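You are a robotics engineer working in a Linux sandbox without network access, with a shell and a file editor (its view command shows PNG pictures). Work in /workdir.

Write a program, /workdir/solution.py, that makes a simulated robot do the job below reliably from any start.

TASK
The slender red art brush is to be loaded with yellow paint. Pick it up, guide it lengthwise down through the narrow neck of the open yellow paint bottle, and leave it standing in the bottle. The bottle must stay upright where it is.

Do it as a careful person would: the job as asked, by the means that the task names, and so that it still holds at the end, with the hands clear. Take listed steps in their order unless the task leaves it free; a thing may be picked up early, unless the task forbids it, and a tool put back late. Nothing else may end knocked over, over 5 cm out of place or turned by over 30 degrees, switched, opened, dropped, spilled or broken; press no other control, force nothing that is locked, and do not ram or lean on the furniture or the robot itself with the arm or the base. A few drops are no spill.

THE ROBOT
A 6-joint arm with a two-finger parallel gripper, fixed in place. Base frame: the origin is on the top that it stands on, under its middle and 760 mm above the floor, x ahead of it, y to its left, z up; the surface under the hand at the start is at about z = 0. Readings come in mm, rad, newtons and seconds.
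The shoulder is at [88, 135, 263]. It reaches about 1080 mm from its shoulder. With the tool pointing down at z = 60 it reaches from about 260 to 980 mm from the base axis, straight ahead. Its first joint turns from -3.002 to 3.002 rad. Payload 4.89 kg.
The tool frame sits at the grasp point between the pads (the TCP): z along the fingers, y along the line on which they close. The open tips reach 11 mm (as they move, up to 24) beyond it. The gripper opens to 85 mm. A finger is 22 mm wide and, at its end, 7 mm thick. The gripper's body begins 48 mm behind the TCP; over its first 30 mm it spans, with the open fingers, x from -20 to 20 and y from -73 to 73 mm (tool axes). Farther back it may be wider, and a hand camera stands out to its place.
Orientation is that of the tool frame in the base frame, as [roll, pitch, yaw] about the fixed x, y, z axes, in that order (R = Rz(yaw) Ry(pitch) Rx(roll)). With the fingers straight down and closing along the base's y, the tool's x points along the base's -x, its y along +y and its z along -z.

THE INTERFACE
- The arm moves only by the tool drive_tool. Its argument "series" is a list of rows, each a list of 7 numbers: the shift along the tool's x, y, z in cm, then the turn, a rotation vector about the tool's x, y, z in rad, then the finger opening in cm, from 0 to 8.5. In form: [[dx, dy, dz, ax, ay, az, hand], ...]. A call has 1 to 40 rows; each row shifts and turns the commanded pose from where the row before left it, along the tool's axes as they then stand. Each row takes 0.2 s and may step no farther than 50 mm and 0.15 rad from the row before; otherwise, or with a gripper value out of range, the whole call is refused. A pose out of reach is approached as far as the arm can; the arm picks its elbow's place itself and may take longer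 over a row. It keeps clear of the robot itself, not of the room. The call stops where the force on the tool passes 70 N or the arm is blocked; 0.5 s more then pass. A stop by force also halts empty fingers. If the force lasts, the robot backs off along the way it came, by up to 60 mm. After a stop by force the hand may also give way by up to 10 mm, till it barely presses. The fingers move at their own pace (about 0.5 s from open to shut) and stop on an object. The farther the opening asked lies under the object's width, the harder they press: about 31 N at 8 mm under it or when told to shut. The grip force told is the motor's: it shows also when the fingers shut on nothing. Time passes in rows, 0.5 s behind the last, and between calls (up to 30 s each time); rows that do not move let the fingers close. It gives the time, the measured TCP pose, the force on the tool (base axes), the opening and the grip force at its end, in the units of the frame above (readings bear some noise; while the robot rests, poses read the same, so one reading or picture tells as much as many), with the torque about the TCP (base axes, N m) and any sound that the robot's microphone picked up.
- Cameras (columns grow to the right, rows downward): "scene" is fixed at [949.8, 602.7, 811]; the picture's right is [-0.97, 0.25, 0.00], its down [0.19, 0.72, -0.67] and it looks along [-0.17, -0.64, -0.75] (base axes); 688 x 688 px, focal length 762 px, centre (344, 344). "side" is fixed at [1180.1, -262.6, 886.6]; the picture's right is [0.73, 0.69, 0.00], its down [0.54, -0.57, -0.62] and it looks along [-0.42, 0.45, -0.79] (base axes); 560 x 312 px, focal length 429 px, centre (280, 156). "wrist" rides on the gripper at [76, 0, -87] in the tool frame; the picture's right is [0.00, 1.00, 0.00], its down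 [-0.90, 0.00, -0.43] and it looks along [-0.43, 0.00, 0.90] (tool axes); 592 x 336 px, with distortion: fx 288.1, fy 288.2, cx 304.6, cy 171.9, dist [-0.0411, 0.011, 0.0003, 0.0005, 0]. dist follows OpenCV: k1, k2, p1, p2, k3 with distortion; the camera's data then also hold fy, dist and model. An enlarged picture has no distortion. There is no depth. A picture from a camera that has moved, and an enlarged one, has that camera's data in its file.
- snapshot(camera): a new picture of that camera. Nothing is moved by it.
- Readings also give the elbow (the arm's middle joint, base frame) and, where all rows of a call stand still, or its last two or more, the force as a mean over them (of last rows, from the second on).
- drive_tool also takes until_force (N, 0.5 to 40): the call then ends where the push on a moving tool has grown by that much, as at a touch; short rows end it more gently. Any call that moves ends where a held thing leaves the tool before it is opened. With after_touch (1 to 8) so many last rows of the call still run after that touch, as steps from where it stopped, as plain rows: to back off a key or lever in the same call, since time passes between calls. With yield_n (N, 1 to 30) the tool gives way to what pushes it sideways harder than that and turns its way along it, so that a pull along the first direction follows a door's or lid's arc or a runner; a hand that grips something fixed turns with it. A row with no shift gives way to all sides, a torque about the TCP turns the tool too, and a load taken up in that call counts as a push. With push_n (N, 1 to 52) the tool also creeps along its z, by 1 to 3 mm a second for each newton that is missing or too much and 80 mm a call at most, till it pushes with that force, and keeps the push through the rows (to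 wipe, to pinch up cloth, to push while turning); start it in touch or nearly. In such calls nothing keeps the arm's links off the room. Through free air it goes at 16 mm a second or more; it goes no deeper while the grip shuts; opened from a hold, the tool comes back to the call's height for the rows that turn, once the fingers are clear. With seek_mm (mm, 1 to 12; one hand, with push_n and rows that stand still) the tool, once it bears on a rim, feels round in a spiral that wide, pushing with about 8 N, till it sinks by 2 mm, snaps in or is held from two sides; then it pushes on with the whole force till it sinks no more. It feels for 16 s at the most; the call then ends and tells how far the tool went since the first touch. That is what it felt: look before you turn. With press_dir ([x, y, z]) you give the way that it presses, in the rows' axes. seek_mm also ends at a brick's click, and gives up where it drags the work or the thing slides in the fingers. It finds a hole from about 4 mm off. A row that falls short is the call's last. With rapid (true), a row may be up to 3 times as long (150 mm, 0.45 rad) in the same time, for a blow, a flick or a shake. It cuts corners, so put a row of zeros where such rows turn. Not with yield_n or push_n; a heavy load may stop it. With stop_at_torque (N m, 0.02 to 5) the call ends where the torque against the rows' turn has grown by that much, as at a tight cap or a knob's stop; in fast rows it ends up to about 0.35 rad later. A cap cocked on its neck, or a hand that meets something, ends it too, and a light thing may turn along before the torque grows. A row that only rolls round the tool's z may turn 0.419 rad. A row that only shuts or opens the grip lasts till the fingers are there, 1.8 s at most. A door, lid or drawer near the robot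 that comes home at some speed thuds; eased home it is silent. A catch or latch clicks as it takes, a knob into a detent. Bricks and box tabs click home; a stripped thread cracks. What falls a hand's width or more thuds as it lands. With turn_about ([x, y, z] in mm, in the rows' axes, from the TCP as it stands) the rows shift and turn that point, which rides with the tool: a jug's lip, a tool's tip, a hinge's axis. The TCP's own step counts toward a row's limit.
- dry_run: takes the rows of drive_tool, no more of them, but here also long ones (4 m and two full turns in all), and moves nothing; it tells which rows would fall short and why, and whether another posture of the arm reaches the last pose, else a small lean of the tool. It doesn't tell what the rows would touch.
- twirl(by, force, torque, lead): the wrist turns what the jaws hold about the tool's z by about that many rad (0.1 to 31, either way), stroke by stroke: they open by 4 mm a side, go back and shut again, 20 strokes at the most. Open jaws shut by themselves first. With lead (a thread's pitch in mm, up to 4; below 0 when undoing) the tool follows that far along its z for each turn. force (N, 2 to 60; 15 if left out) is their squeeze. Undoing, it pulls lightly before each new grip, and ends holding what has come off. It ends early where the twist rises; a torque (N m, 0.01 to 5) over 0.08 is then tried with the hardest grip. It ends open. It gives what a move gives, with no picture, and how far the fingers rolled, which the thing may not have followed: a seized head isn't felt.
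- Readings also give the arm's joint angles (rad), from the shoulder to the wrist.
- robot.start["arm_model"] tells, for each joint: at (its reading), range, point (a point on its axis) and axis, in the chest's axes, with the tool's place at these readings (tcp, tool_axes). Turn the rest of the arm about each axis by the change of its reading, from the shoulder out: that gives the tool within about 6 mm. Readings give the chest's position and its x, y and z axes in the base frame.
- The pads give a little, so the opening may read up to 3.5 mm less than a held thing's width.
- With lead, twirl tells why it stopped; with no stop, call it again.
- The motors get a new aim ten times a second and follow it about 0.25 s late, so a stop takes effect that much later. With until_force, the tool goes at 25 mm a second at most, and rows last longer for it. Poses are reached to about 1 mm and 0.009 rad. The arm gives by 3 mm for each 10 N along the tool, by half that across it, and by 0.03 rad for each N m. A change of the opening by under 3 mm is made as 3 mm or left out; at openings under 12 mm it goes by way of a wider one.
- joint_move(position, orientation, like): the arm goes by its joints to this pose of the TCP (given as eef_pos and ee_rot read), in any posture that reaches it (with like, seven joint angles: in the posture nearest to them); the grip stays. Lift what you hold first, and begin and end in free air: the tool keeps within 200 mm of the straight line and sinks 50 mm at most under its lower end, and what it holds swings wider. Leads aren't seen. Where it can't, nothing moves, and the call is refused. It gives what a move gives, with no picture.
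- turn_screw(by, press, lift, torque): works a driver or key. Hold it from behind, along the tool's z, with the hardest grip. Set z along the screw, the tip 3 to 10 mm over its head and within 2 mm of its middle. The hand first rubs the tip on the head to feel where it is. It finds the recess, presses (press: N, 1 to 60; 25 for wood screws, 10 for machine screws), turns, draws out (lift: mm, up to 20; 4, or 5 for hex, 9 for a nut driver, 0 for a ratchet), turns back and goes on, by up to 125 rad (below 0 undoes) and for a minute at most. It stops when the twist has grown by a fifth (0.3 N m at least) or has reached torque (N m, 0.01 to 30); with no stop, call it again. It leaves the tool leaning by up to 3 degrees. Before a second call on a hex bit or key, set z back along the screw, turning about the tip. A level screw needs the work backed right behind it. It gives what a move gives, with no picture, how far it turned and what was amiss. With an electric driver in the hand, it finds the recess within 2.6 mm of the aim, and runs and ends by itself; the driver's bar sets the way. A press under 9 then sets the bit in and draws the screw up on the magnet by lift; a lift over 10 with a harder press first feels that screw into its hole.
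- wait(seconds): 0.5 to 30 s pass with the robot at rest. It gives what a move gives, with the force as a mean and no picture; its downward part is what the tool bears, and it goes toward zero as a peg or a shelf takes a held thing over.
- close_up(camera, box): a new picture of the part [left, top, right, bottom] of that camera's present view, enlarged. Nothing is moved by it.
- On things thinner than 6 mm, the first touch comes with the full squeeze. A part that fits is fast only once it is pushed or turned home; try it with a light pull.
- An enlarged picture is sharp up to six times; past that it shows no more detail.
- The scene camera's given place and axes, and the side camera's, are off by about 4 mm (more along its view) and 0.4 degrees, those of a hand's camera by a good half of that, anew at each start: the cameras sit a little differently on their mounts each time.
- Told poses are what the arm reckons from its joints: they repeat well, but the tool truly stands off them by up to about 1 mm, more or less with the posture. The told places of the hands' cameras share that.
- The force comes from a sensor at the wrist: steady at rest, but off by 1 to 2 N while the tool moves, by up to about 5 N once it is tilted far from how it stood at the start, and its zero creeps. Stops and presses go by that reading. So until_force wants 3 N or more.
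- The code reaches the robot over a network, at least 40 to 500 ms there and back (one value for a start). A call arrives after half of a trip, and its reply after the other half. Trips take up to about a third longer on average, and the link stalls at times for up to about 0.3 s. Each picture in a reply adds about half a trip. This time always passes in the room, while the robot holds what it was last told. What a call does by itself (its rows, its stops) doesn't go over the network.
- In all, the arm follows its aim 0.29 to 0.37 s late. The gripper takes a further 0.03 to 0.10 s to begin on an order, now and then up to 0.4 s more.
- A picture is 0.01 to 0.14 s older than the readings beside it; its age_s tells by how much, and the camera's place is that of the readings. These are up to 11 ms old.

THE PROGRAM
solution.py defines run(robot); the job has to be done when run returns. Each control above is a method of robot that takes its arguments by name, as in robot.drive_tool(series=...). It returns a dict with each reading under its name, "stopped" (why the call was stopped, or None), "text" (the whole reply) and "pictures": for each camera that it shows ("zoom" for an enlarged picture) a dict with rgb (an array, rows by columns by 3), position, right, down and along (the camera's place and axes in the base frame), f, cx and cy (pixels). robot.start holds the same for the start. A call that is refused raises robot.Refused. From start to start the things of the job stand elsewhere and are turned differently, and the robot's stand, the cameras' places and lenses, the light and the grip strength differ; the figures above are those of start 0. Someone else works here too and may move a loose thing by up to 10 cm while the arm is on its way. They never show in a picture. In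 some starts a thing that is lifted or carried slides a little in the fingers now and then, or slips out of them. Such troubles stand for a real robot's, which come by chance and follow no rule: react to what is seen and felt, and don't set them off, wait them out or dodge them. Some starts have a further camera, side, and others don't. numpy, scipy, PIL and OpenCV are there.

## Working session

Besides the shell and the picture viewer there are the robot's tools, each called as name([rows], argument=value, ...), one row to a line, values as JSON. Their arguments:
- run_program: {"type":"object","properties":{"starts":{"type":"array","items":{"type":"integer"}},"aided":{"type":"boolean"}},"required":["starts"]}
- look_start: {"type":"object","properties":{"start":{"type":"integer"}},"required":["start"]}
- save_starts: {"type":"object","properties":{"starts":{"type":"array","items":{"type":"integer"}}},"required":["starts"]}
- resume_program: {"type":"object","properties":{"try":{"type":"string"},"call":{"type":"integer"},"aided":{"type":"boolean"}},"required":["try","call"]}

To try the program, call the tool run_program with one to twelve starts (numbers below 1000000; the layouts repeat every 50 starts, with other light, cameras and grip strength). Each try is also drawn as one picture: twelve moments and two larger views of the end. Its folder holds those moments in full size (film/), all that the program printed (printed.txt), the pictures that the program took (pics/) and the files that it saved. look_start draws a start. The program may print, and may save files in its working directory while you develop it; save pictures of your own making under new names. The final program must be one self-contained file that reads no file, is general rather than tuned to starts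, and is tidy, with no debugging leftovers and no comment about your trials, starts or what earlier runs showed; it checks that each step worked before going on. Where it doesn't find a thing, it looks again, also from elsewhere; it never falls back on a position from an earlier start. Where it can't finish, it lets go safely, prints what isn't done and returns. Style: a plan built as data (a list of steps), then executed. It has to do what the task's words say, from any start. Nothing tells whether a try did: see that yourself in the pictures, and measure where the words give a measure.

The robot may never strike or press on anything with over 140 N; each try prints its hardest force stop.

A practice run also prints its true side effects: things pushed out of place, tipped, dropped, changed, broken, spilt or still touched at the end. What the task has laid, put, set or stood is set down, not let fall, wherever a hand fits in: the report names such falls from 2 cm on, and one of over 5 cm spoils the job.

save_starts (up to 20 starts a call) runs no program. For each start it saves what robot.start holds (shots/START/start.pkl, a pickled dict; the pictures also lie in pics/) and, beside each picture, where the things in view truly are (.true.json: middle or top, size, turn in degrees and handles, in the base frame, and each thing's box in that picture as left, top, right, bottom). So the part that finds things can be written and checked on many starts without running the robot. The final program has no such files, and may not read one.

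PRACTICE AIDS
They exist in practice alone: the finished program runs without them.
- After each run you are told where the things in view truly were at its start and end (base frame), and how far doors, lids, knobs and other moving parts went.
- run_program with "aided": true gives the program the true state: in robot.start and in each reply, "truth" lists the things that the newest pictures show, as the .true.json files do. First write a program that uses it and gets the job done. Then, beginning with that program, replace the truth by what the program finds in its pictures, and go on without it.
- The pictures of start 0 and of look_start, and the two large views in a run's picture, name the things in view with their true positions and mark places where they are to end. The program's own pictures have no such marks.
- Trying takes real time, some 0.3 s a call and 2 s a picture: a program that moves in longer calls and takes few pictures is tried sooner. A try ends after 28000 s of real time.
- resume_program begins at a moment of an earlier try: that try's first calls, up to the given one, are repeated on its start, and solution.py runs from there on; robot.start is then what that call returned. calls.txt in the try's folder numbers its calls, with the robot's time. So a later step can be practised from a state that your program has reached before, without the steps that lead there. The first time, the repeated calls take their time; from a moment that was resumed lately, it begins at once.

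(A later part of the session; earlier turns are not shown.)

run_program(starts=[0,1,2,3,4,7,9,11,13,15,18,32], aided=true)

```text
start 0: the program ran to its end; ended at 91 s after 95 calls; force stops 0; side effects: none; picture: runs/006_start0/film.png
truly, at the start (base frame, mm): art brush middle [842.0, -33.0, 5.0], turned 127.0 degrees; yellow paint bottle middle [1028.0, 178.0, 77.0], turned -144.0 degrees; yellow paint bottle cap middle [580.0, 130.0, 9.0], turned 0.0 degrees; pencil middle [628.0, 0.0, 4.0], turned 0.0 degrees
truly, at the end (base frame, mm): art brush middle [1155.0, 188.0, 4.0], turned -12.0 degrees; yellow paint bottle middle [1028.0, 178.0, 77.0], turned -144.0 degrees; white paint cup middle [865.0, 233.0, 40.0], turned 0.0 degrees; orange-tipped stir stick middle [948.0, 377.0, 54.0], turned -125.0 degrees; orange paint cup middle [955.0, 387.0, 40.0], turned 0.0 degrees; white-tipped stir stick middle [1187.0, 244.0, 54.0], turned 45.0 degrees; nearly empty white cup middle [1177.0, 236.0, 40.0], turned -1.0 degrees; drained green cup middle [965.0, 501.0, 40.0], turned 0.0 degrees; teal paint cup middle [1072.0, 478.0, 40.0], turned 0.0 degrees; teal-tipped stir stick middle [1082.0, 486.0, 54.0], turned 38.0 degrees; layered paint cup middle [672.0, 386.0, 40.0], turned 0.0 degrees; paint-stained planner sheet middle [694.0, 417.0, 0.0], its own corners [[531.0, 212.0, 0.0], [840.0, 199.0, 0.0], [857.0, 623.0, 0.0], [549.0, 636.0, 0.0]], 100% lying open; yellow paint bottle cap middle [580.0, 130.0, 9.0], turned 0.0 degrees
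aim at the mouth: the brush has slipped out of the fingers
lay the brush ready: the brush cannot be reached where it lies
lay the brush ready: the brush cannot be reached where it lies
lay the brush ready: the brush cannot be reached where it lies
lay the brush ready: the brush cannot be reached where it lies
lay the brush ready: the brush cannot be reached where it lies
lay the brush ready: the brush cannot be reached where it lies
lay the brush ready: the brush cannot be reached where it lies
lay the brush ready: the brush cannot be reached where it lies
lay the brush ready: the brush cannot be reached where it lies
lay the brush ready: the brush cannot be reached where it lies
lay the brush ready: the brush cannot be reached where it lies
lay the brush ready: the brush cannot be reached where it lies
Not done: lay the brush ready, pick up the brush, bring it to the bottle, aim at the mouth, lower it to the bottom, let go, check that it stands, clear the hand away

start 1: the program ran to its end; ended at 65 s after 53 calls; force stops 0; side effects: none; picture: runs/006_start1/film.png
truly, at the start (base frame, mm): art brush middle [708.0, -39.0, 5.0], turned 135.0 degrees; yellow paint bottle middle [488.0, 117.0, 77.0], turned 139.0 degrees
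truly, at the end (base frame, mm): art brush middle [485.0, 121.0, 116.0], turned -84.0 degrees; yellow paint bottle middle [488.0, 117.0, 77.0], turned 139.0 degrees; yellow paint bottle cap middle [580.0, 130.0, 9.0], turned 0.0 degrees; layered paint cup middle [672.0, 386.0, 40.0], turned 0.0 degrees; white paint cup middle [865.0, 233.0, 40.0], turned 0.0 degrees; paint-stained planner sheet middle [694.0, 417.0, 0.0], its own corners [[531.0, 212.0, 0.0], [840.0, 199.0, 0.0], [857.0, 623.0, 0.0], [549.0, 636.0, 0.0]], 100% lying open; pencil middle [457.0, 0.0, 4.0], turned 0.0 degrees; torch gas wheel middle [200.0, 266.0, 162.0], turned to 0.0 degrees (shut 0.0, open 120.0); torch igniter button middle [200.0, 239.0, 135.0], slid to -0.0 (shut 0.0, open 6.0)
truly, parts that move: torch gas wheel turns from 0 (shut) to 120 (open) degrees: 0 at the start, 0 to 0 on the way, 0 at the end; torch igniter button slides from 0 (shut) to 6 (open) mm: -0 at the start, -0 to -0 on the way, -0 at the end; butane can stem slides from 0 (shut) to 3 (open) mm: -0 at the start, -0 to -0 on the way, -0 at the end
The brush stands in the yellow paint bottle.

start 2: the program ran to its end; ended at 66 s after 52 calls; force stops 0; side effects: none; picture: runs/006_start2/film.png
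truly, at the start (base frame, mm): art brush middle [1012.0, 196.0, 5.0], turned 57.0 degrees; yellow paint bottle middle [870.0, -87.0, 77.0], turned -105.0 degrees
truly, at the end (base frame, mm): art brush middle [871.0, -82.0, 116.0], turned -75.0 degrees; yellow paint bottle middle [870.0, -87.0, 77.0], turned -106.0 degrees; pencil middle [623.0, 0.0, 4.0], turned 0.0 degrees
truly, parts that move: kitchen scale tare button slides from 0 (shut) to 2 (open) mm: -0 at the start, -0 to -0 on the way, -0 at the end
The brush stands in the yellow paint bottle.

start 3: the program ran to its end; ended at 75 s after 53 calls; force stops 0; side effects: none; picture: runs/006_start3/film.png
truly, at the start (base frame, mm): art brush middle [788.0, 11.0, 5.0], turned -85.0 degrees; yellow paint bottle middle [466.0, 88.0, 77.0], turned 69.0 degrees; yellow paint bottle cap middle [530.0, 130.0, 9.0], turned 0.0 degrees; pencil middle [491.0, 0.0, 4.0], turned 0.0 degrees
truly, at the end (base frame, mm): art brush middle [469.0, 91.0, 116.0], turned -152.0 degrees; yellow paint bottle middle [466.0, 88.0, 77.0], turned 69.0 degrees; pencil middle [491.0, 0.0, 4.0], turned 0.0 degrees; yellow paint bottle cap middle [530.0, 130.0, 9.0], turned 0.0 degrees
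truly, parts that move: torch igniter button slides from 0 (shut) to 6 (open) mm: -0 at the start, -0 to -0 on the way, -0 at the end; torch gas wheel turns from 0 (shut) to 120 (open) degrees: 0 at the start, 0 to 0 on the way, 0 at the end
The brush stands in the yellow paint bottle.

start 4: the program ran to its end; ended at 95 s after 73 calls; force stops 0; side effects: none; picture: runs/006_start4/film.png
truly, at the start (base frame, mm): art brush middle [1029.0, -44.0, 5.0], turned 101.0 degrees; yellow paint bottle middle [783.0, -83.0, 77.0], turned 73.0 degrees; pencil middle [666.0, 0.0, 4.0], turned 0.0 degrees; yellow paint bottle cap middle [580.0, 130.0, 9.0], turned 0.0 degrees
truly, at the end (base frame, mm): art brush middle [778.0, -79.0, 116.0], turned -43.0 degrees; yellow paint bottle middle [783.0, -83.0, 77.0], turned 73.0 degrees; pencil middle [666.0, 0.0, 4.0], turned 0.0 degrees; yellow paint bottle cap middle [580.0, 130.0, 9.0], turned 0.0 degrees; white paint cup middle [865.0, 233.0, 40.0], turned 0.0 degrees; layered paint cup middle [672.0, 386.0, 40.0], turned 0.0 degrees
The brush stands in the yellow paint bottle.

start 7: the program ran to its end; ended at 84 s after 70 calls; force stops 0; side effects: none; picture: runs/006_start7/film.png
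truly, at the start (base frame, mm): art brush middle [1014.0, 81.0, 5.0], turned -76.0 degrees; yellow paint bottle middle [796.0, -15.0, 77.0], turned 77.0 degrees; yellow paint bottle cap middle [580.0, 130.0, 9.0], turned 0.0 degrees; torch gas wheel middle [200.0, 266.0, 162.0], turned to 0.0 degrees (shut 0.0, open 120.0)
truly, at the end (base frame, mm): art brush middle [790.0, -17.0, 116.0], turned 9.0 degrees; yellow paint bottle middle [796.0, -15.0, 77.0], turned 77.0 degrees; pencil middle [654.0, 0.0, 4.0], turned 0.0 degrees; yellow paint bottle cap middle [580.0, 130.0, 9.0], turned 0.0 degrees
truly, parts that move: torch gas wheel turns from 0 (shut) to 120 (open) degrees: 0 at the start, 0 to 0 on the way, 0 at the end
pick up the brush: the brush has slipped out of the fingers
The brush stands in the yellow paint bottle.

start 9: the program ran to its end; ended at 83 s after 83 calls; force stops 0; side effects: none; picture: runs/006_start9/film.png
truly, at the start (base frame, mm): art brush middle [613.0, 15.0, 5.0], turned 34.0 degrees; yellow paint bottle middle [355.0, 97.0, 77.0], turned -94.0 degrees
truly, at the end (base frame, mm): art brush middle [355.0, 101.0, 116.0], turned -107.0 degrees; yellow paint bottle middle [355.0, 97.0, 77.0], turned -94.0 degrees; yellow paint bottle cap middle [530.0, 130.0, 9.0], turned 0.0 degrees; torch gas wheel middle [150.0, 266.0, 162.0], turned to 0.0 degrees (shut 0.0, open 120.0); layered paint cup middle [622.0, 386.0, 40.0], turned 0.0 degrees; torch igniter button middle [150.0, 239.0, 135.0], slid to -0.0 (shut 0.0, open 6.0); gas torch middle [150.0, 292.0, 78.0], turned 0.0 degrees; pencil middle [271.0, 0.0, 4.0], turned 0.0 degrees; paint-stained planner sheet middle [644.0, 417.0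, 0.0], its own corners [[481.0, 212.0, 0.0], [790.0, 199.0, 0.0], [807.0, 623.0, 0.0], [499.0, 636.0, 0.0]], 100% lying open; white paint cup middle [815.0, 233.0, 40.0], turned 0.0 degrees
truly, parts that move: torch igniter button slides from 0 (shut) to 6 (open) mm: -0 at the start, -0 to -0 on the way, -0 at the end; torch gas wheel turns from 0 (shut) to 120 (open) degrees: 0 at the start, 0 to 0 on the way, 0 at the end; butane can stem slides from 0 (shut) to 3 (open) mm: -0 at the start, -0 to -0 on the way, -0 at the end
pick up the brush: the brush no longer lies where it was seen
bring it to the bottle: the brush has slipped out of the fingers
The brush stands in the yellow paint bottle.

start 11: the program ran to its end; ended at 79 s after 49 calls; force stops 0; side effects: none; picture: runs/006_start11/film.png
truly, at the start (base frame, mm): art brush middle [627.0, -63.0, 5.0], turned -165.0 degrees; yellow paint bottle middle [689.0, 59.0, 77.0], turned 34.0 degrees; yellow paint bottle cap middle [530.0, 130.0, 9.0], turned 0.0 degrees; torch gas wheel middle [150.0, 266.0, 162.0], turned to 0.0 degrees (shut 0.0, open 120.0); torch igniter button middle [150.0, 239.0, 135.0], slid to -0.0 (shut 0.0, open 6.0); layered paint cup middle [622.0, 386.0, 40.0], turned 0.0 degrees
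truly, at the end (base frame, mm): art brush middle [687.0, 64.0, 116.0], turned -77.0 degrees; yellow paint bottle middle [689.0, 59.0, 77.0], turned 34.0 degrees; white paint cup middle [815.0, 233.0, 40.0], turned 0.0 degrees; layered paint cup middle [622.0, 386.0, 40.0], turned 0.0 degrees; yellow paint bottle cap middle [530.0, 130.0, 9.0], turned 0.0 degrees; paint-stained planner sheet middle [644.0, 417.0, 0.0], its own corners [[481.0, 212.0, 0.0], [790.0, 199.0, 0.0], [807.0, 623.0, 0.0], [499.0, 636.0, 0.0]], 100% lying open; pencil middle [606.0, 0.0, 4.0], turned 0.0 degrees
truly, parts that move: torch gas wheel turns from 0 (shut) to 120 (open) degrees: 0 at the start, 0 to 0 on the way, 0 at the end; torch igniter button slides from 0 (shut) to 6 (open) mm: -0 at the start, -0 to -0 on the way, -0 at the end
The brush stands in the yellow paint bottle.

start 13: the program ran to its end; ended at 67 s after 53 calls; force stops 0; side effects: none; picture: runs/006_start13/film.png
truly, at the start (base frame, mm): art brush middle [885.0, -36.0, 5.0], turned 3.0 degrees; yellow paint bottle middle [845.0, 17.0, 77.0], turned 95.0 degrees
truly, at the end (base frame, mm): art brush middle [849.0, 20.0, 116.0], turned -125.0 degrees; yellow paint bottle middle [845.0, 17.0, 77.0], turned 95.0 degrees; pencil middle [594.0, 0.0, 4.0], turned 0.0 degrees; yellow paint bottle cap middle [580.0, 130.0, 9.0], turned 0.0 degrees; white paint cup middle [865.0, 233.0, 40.0], turned 0.0 degrees
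The brush stands in the yellow paint bottle.

start 15: the program ran to its end; ended at 121 s after 88 calls; force stops 0; side effects: none; picture: runs/006_start15/film.png
truly, at the start (base frame, mm): art brush middle [1028.0, -84.0, 5.0], turned -148.0 degrees; yellow paint bottle middle [655.0, 118.0, 77.0], turned -108.0 degrees; torch gas wheel middle [200.0, 266.0, 162.0], turned to 0.0 degrees (shut 0.0, open 120.0); torch igniter button middle [200.0, 239.0, 135.0], slid to -0.0 (shut 0.0, open 6.0); gas torch middle [200.0, 292.0, 78.0], turned 0.0 degrees; water spray bottle middle [100.0, 420.0, 112.0], turned 20.0 degrees; blank canvas middle [423.0, 528.0, 9.0], turned -1.0 degrees; butane refill can middle [100.0, 210.0, 85.0], turned 12.0 degrees
truly, at the end (base frame, mm): art brush middle [658.0, 115.0, 116.0], turned 136.0 degrees; yellow paint bottle middle [655.0, 118.0, 77.0], turned -108.0 degrees; yellow paint bottle cap middle [580.0, 130.0, 9.0], turned 0.0 degrees; torch gas wheel middle [200.0, 266.0, 162.0], turned to 0.0 degrees (shut 0.0, open 120.0); layered paint cup middle [672.0, 386.0, 40.0], turned 0.0 degrees; torch igniter button middle [200.0, 239.0, 135.0], slid to -0.0 (shut 0.0, open 6.0); pencil middle [671.0, 0.0, 4.0], turned 0.0 degrees; gas torch middle [200.0, 292.0, 78.0], turned 0.0 degrees; paint-stained planner sheet middle [694.0, 417.0, 0.0], its own corners [[531.0, 212.0, 0.0], [840.0, 199.0, 0.0], [857.0, 623.0, 0.0], [549.0, 636.0, 0.0]], 100% lying open; white paint cup middle [865.0, 233.0, 40.0], turned 0.0 degrees
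truly, parts that move: torch gas wheel turns from 0 (shut) to 120 (open) degrees: 0 at the start, 0 to 0 on the way, 0 at the end; torch igniter button slides from 0 (shut) to 6 (open) mm: -0 at the start, -0 to -0 on the way, -0 at the end
lay the brush ready: the brush no longer lies where it was seen
The brush stands in the yellow paint bottle.

start 18: the program ran to its end; ended at 82 s after 66 calls; force stops 0; side effects: none; picture: runs/006_start18/film.png
truly, at the start (base frame, mm): art brush middle [1057.0, 35.0, 5.0], turned 78.0 degrees; yellow paint bottle middle [720.0, 77.0, 77.0], turned 73.0 degrees
truly, at the end (base frame, mm): art brush middle [721.0, 72.0, 116.0], turned 103.0 degrees; yellow paint bottle middle [720.0, 77.0, 77.0], turned 73.0 degrees; pencil middle [578.0, 0.0, 4.0], turned 0.0 degrees; yellow paint bottle cap middle [580.0, 130.0, 9.0], turned 0.0 degrees
truly, parts that move: kitchen scale tare button slides from 0 (shut) to 2 (open) mm: -0 at the start, -0 to -0 on the way, -0 at the end; dial turns from 0 (shut) to 355 (open) degrees: 0 at the start, 0 to 0 on the way, 0 at the end
lay the brush ready: the brush no longer lies where it was seen
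The brush stands in the yellow paint bottle.

start 32: the program ran to its end; ended at 67 s after 54 calls; force stops 0; side effects: none; picture: runs/006_start32/film.png
truly, at the start (base frame, mm): art brush middle [1021.0, 61.0, 5.0], turned 34.0 degrees; yellow paint bottle middle [1080.0, 233.0, 77.0], turned -116.0 degrees
truly, at the end (base frame, mm): art brush middle [1076.0, 229.0, 116.0], turned 34.0 degrees; yellow paint bottle middle [1080.0, 233.0, 77.0], turned -116.0 degrees; white paint cup middle [865.0, 233.0, 40.0], turned 0.0 degrees; orange-tipped stir stick middle [948.0, 377.0, 54.0], turned -125.0 degrees; orange paint cup middle [955.0, 387.0, 40.0], turned 0.0 degrees; white-tipped stir stick middle [1184.0, 244.0, 54.0], turned 45.0 degrees; nearly empty white cup middle [1175.0, 235.0, 40.0], turned 0.0 degrees; drained green cup middle [965.0, 501.0, 40.0], turned 0.0 degrees; teal-tipped stir stick middle [1082.0, 486.0, 54.0], turned 38.0 degrees; teal paint cup middle [1072.0, 478.0, 40.0], turned 0.0 degrees; layered paint cup middle [672.0, 386.0, 40.0], turned 0.0 degrees
truly, parts that move: kitchen scale tare button slides from 0 (shut) to 2 (open) mm: -0 at the start, -0 to -0 on the way, -0 at the end
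The brush stands in the yellow paint bottle.
```

```bash
cd /workdir && ls && wc -l src/* dev/* && cat build.sh && cat src/a_head.py src/b_see.py
```

```text
build.sh
core.py
dev
pics
runs
shots
solution.py
src
start0
summ.py
   67 src/a_head.py
  220 src/b_see.py
  102 src/c_arm.py
   82 src/d_table.py
  224 src/e_plan.py
   50 src/f_aim.py
  462 src/g_job.py
   45 dev/base.py
   35 dev/e1.py
   27 dev/e2.py
   63 dev/hooks.py
   38 dev/meas.py
   13 dev/mont.py
   10 dev/t2.py
   19 dev/t3.py
   35 dev/t4.py
   23 dev/t_see.py
 1515 total
#!/bin/bash
# build.sh [final|dev|noside]
cat src/a_head.py src/b_see.py src/c_arm.py src/d_table.py src/e_plan.py src/f_aim.py src/g_job.py > core.py
cp core.py solution.py
if [ "$1" != final ]; then
  [ "$1" = noside ] && echo "NO_SIDE = True" >> solution.py || echo "NO_SIDE = False" >> solution.py
  cat dev/hooks.py >> solution.py
fi
python3 -c "import ast;ast.parse(open('solution.py').read())"
"""Stand the red art brush, bristles down, in the open yellow paint bottle.

The brush is pinched near the end of its handle with the hand leaning, so that it can be hung
upright and lowered until the bristles touch the bottom.  A brush that lies badly for that grip
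is first laid down afresh.  Lengths are in mm and angles in rad, in the base frame.
"""
from collections import namedtuple
from itertools import product

import cv2
import numpy as np
from scipy import ndimage, optimize
from scipy.spatial.transform import Rotation

EX, EY, UP = np.eye(3)
DEG = np.pi / 180

# The brush.  A station is a distance from the end of the handle.
BRUSH_LENGTH = 225.0
HANDLE_LENGTH = 168.0
HANDLE_WIDTHS = ([0, 48, 138, HANDLE_LENGTH], [3.2, 6.0, 9.2, 6.8])
BRUSH_REST_HEIGHT = 4.7
BALANCE_STATION = 125.0
DIP_STATION = 48.0

# The bottle.
RIM_HEIGHT = 153.0
MOUTH_RADIUS = 12.0
BOTTLE_RADII = ([0, 108, 122, 133, 135, RIM_HEIGHT], [26, 26, 22, 16, 13.4, 13.4])
BOTTLE_FLOOR = 6.0

# The fingers.
TIP_REACH = 24.2
PAD_HALF_WIDTH = 11.0

Brush = namedtuple("Brush", "butt along")


class StepFailed(Exception):
    """A step found that it has not worked."""


def unit(v):
    return v / np.linalg.norm(v, axis=-1, keepdims=True)


def heading(azimuth):
    azimuth = np.asarray(azimuth, float)
    return np.stack([np.cos(azimuth), np.sin(azimuth), np.zeros_like(azimuth)], -1)


def azimuth_of(v):
    return np.arctan2(v[..., 1], v[..., 0])


def dot(a, b):
    return np.sum(a * b, -1)


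def length(v):
    return np.linalg.norm(v, axis=-1)


def combinations(*values):
    """One array for each argument; together they run through all combinations."""
    return [v.ravel() for v in np.meshgrid(*values, indexing="ij")]


# ---------------------------------------------------------------- pictures

class View:
    """One picture, with the place and the lens of its camera."""

    def __init__(self, camera, picture):
        self.camera = camera
        self.rgb = np.asarray(picture["rgb"], np.float32)
        self.eye = np.asarray(picture["position"], float)
        self.axes = np.array([picture[k] for k in ("right", "down", "along")], float)
        self.focal = np.array([picture["f"], picture.get("fy") or picture["f"]], float)
        self.centre = np.array([picture["cx"], picture["cy"]], float)
        self.dist = picture.get("dist")
        self.size = np.array(self.rgb.shape[1::-1])

    def project(self, points):
        """Pixel coordinates of points, and whether they lie in the picture."""
        local = (np.asarray(points, float) - self.eye) @ self.axes.T
        depth = np.maximum(local[..., 2], 1.0)
        x, y = local[..., 0] / depth, local[..., 1] / depth
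        if self.dist is not None:
            k1, k2, p1, p2, k3 = self.dist[:5]
            r2 = np.minimum(x * x + y * y, 3.0)
            gain = 1 + r2 * (k1 + r2 * (k2 + r2 * k3))
            x, y = (x * gain + 2 * p1 * x * y + p2 * (r2 + 2 * x * x),
                    y * gain + 2 * p2 * x * y + p1 * (r2 + 2 * y * y))
        pixel = np.stack([x, y], -1) * self.focal + self.centre
        inside = (local[..., 2] > 20) & np.all((pixel > 1) & (pixel < self.size - 1), -1)
        return pixel, inside

    def sample(self, image, points):
        """Values of an image-sized map at points (0 outside), and which lie in the picture."""
        pixel, inside = self.project(points)
        rows_columns = np.moveaxis(pixel[..., ::-1] - 0.5, -1, 0)
        return ndimage.map_coordinates(image, rows_columns, order=1) * inside, inside

    def channels(self):
        return np.moveaxis(self.rgb, -1, 0)

    def redness(self):
        r, g, b = self.channels()
        return np.clip(np.minimum(r - g, r - 2 * g + b) / 120, 0, 1)

    def tanness(self):
        r, g, b = self.channels()
        return np.clip(np.minimum(1.5 * (r - g), g - b) / 30, 0, 1)

    def yellowness(self):
        r, g, b = self.channels()
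        top = np.maximum(r, g) + 20
        strong = np.clip(((np.minimum(r, g) - b) / top - 0.25) / 0.15, 0, 1)
        not_green = np.clip(((r - g) / top + 0.07) / 0.05, 0, 1)
        not_orange = np.clip((0.32 - (r - g) / top) / 0.07, 0, 1)
        return strong * not_green * not_orange

    def brightness(self):
        return self.rgb.mean(-1)


def plane_grid(middle, u, v, half_u, half_v, step):
    """Points of a rectangle, as an array of rows (along v) by columns (along u)."""
    a = np.arange(-half_u, half_u + step / 2, step)
    b = np.arange(-half_v, half_v + step / 2, step)
    return middle + a[None, :, None] * u + b[:, None, None] * v


# ---------------------------------------------------------------- the bottle in a picture

def spot_bottle(view, middle, half):
    """Rough place of the mouth from the bottle's yellow outline, and the match (0 to 1)."""
    yellow = view.yellowness()
    heights = np.array([4, 20, 45, 70, 88, 98, 108, 118, 127, 143, 150])
    radii = np.interp(heights, *BOTTLE_RADII)
    weights = np.where(heights > 80, 1.0, 0.5)
    for half, step in ((half, 10.0), (14.0, 2.0)):
        feet = plane_grid(middle * [1, 1, 0], EX, EY, half, half, step).reshape(-1, 3)
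        across = unit(np.cross(UP, feet - view.eye))[:, None]
        axis = feet[:, None] + heights[:, None] * UP

        def band(offsets):
            sides = [view.sample(yellow, axis + s * offsets[:, None] * across)[0] for s in (-1, 1)]
            return np.mean(sides, 0) @ weights / weights.sum()

        match = (band(0.3 * radii) + band(0.8 * radii)) / 2 - band(radii + 10)
        beyond = unit((feet - view.eye) * [1, 1, 0]) * 26 + feet + RIM_HEIGHT * UP
        match -= 0.25 * view.sample(yellow, beyond)[0]
        middle = feet[np.argmax(match)]
    return middle + RIM_HEIGHT * UP, match.max()


def fit_mouth(view, guess, half):
    """The middle of the bright rim round the darker opening, or None."""
    light = np.log(ndimage.gaussian_filter(view.rgb[..., :2].mean(-1), 0.7) + 10)
    yellow = view.yellowness()
    spokes = heading(np.linspace(0, 2 * np.pi, 48, endpoint=False))
    middle = guess * [1, 1, 0] + RIM_HEIGHT * UP
    for half, step in ((half, 0.7), (1.0, 0.1)):
        places = plane_grid(middle, EX, EY, half, half, step).reshape(-1, 1, 3)
        inner = places + (MOUTH_RADIUS - 1.0) * spokes
        rim = places + (MOUTH_RADIUS + 0.6) * spokes
        (dark, seen_dark), (bright, seen_bright) = view.sample(light, inner), view.sample(light, rim)
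        edge = np.tanh((bright - dark) / 0.2) * seen_dark * seen_bright
        match = np.mean(edge * (0.3 + 0.7 * view.sample(yellow, inner)[0]), 1)
        middle = places[np.argmax(match), 0]
    return middle if match.max() > MOUTH_MATCH else None


MOUTH_MATCH = 0.3


# ---------------------------------------------------------------- the brush in a picture

Trace = namedtuple("Trace", "brush match seen ferrule")
HANDLE_MATCH = 0.6


def handle_mask(station, offset):
    """How far the red handle covers points given along and across its axis (0 to 1)."""
    half_width = np.interp(station, *HANDLE_WIDTHS) / 2
    ends = np.minimum(station, HANDLE_LENGTH - station)
    return np.clip(half_width - np.abs(offset) + 0.5, 0, 1) * np.clip(ends + 0.5, 0, 1)


def red_streaks(view, red, middle, u, v, half_u, half_v, angles):
    """The likeliest places and directions of a thin red streak within a plane."""
    step = 2.0
    grid = plane_grid(middle, u, v, half_u, half_v, step)
    flat = view.sample(red, grid)[0].astype(np.float32)
    disk = cv2.getStructuringElement(cv2.MORPH_ELLIPSE, (11, 11))
    thin = np.minimum(cv2.morphologyEx(flat, cv2.MORPH_TOPHAT, disk), 0.35)
    b, a = np.mgrid[-38:39, -38:39] * step
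    best, best_angle = np.full(flat.shape, -1.0), np.zeros(flat.shape)
    for angle in angles:
        along = np.abs(a * np.cos(angle) + b * np.sin(angle)) < 75
        off = np.abs(b * np.cos(angle) - a * np.sin(angle))
        core, flank = along & (off < 3), along & (off > 8) & (off < 14)
        kernel = (core / core.sum() - flank / flank.sum()).astype(np.float32)
        response = cv2.filter2D(thin, -1, kernel, borderType=cv2.BORDER_CONSTANT)
        best_angle[response > best] = angle
        best = np.maximum(best, response)
    streaks = []
    for _ in range(3):
        at = np.unravel_index(np.argmax(best), best.shape)
        if best[at] > 0.03:
            streaks.append((grid[at], np.cos(best_angle[at]) * u + np.sin(best_angle[at]) * v))
        best[length(grid - grid[at]) < 70] = -1
    return streaks


def trace_handle(view, red, middle, along, normal):
    """Fit the tapered handle to a red streak that runs through middle in the way of along."""
    stations, offsets = np.arange(-170.0, 171.0), np.arange(-10, 10.1, 0.5)
    for _ in range(3):
        across = np.cross(normal, along)
        strip, seen = view.sample(red, plane_grid(middle, along, across, 170, 10, 0.5)[:, ::2])
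        seen = seen.all(0)
        flanks = np.maximum(strip[:4].mean(0), strip[-4:].mean(0))
        strip = np.maximum(strip - flanks, 0) * seen
        level = np.percentile(strip.max(0), 85)
        if level < 0.12:
            return None
        strip = np.clip(strip / level, 0, 1)
        body = np.maximum(strip - 0.3, 0)
        on = ndimage.binary_opening(body.sum(0) > 1.5, np.ones(7))
        if on.sum() < 35:
            return None
        centres = (offsets @ body)[on] / body.sum(0)[on]
        weights = np.ones(on.sum())
        for _ in range(6):
            slope, shift = np.polyfit(stations[on], centres, 1, w=weights)
            weights = 1 / np.hypot(1, (centres - shift - slope * stations[on]) / 0.4)
        middle, along = middle + shift * across, unit(along + slope * across)

    butts = np.arange(-170.0, 3.0)
    model = handle_mask(stations - butts[:, None, None], offsets[:, None]) * seen
    overlap = np.einsum("kij,ij->k", model, strip)
    norms = np.sqrt(np.sum(model ** 2, (1, 2)) * np.sum(strip ** 2)) + 1e-6
    best = np.argmax(overlap / norms)
    station = stations - butts[best]
    shown = station[on & (station > 0) & (station < HANDLE_LENGTH)]
    if len(shown) < 35:
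        return None

    core = strip[np.abs(offsets) <= 2.5].mean(0)
    drop = np.convolve(core, np.r_[-np.ones(4), 0, np.ones(4)] / 4, "same")
    drop *= (np.abs(station - HANDLE_LENGTH) < 15) & ndimage.binary_erosion(seen, np.ones(9))
    ferrule = middle + stations[np.argmax(drop)] * along if drop.max() > 0.45 else None
    brush = Brush(middle + butts[best] * along, along)
    return Trace(brush, overlap[best] / norms[best], (shown[0], shown[-1]), ferrule)


def find_lying_brush(view, middle, half):
    """The best trace of the brush lying on the table round middle, or None."""
    red = view.redness()
    middle = middle * [1, 1, 0] + BRUSH_REST_HEIGHT * UP
    streaks = red_streaks(view, red, middle, EX, EY, half, half, np.arange(0, 180, 3) * DEG)
    traces = [trace_handle(view, red, place, way * along, UP)
              for (place, along), way in product(streaks, (1, -1))]
    tan = view.tanness()

    def with_bristles(trace):
        butt, along = trace.brush
        patch = view.sample(tan, plane_grid(butt + 207 * along, along, np.cross(UP, along), 9, 8, 1.0))[0]
        return trace.match + 0.3 * (patch[6:11].mean() - patch[[0, -1]].mean())

    return max((t for t in traces if t and t.match > HANDLE_MATCH), key=with_bristles, default=None)


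def find_upheld_brush(view, expected):
    """The trace of a brush that is off the table and roughly as expected, or None."""
    red = view.redness()
    middle = expected.butt + HANDLE_LENGTH / 2 * expected.along
    across = unit(np.cross(expected.along, middle - view.eye))
    normal = np.cross(expected.along, across)
    streaks = red_streaks(view, red, middle, expected.along, across, 130, 70,
                          np.arange(-42, 43, 3) * DEG)
    traces = [trace_handle(view, red, place, along, normal) for place, along in streaks]
    return max(filter(None, traces), key=lambda trace: trace.match, default=None)
```

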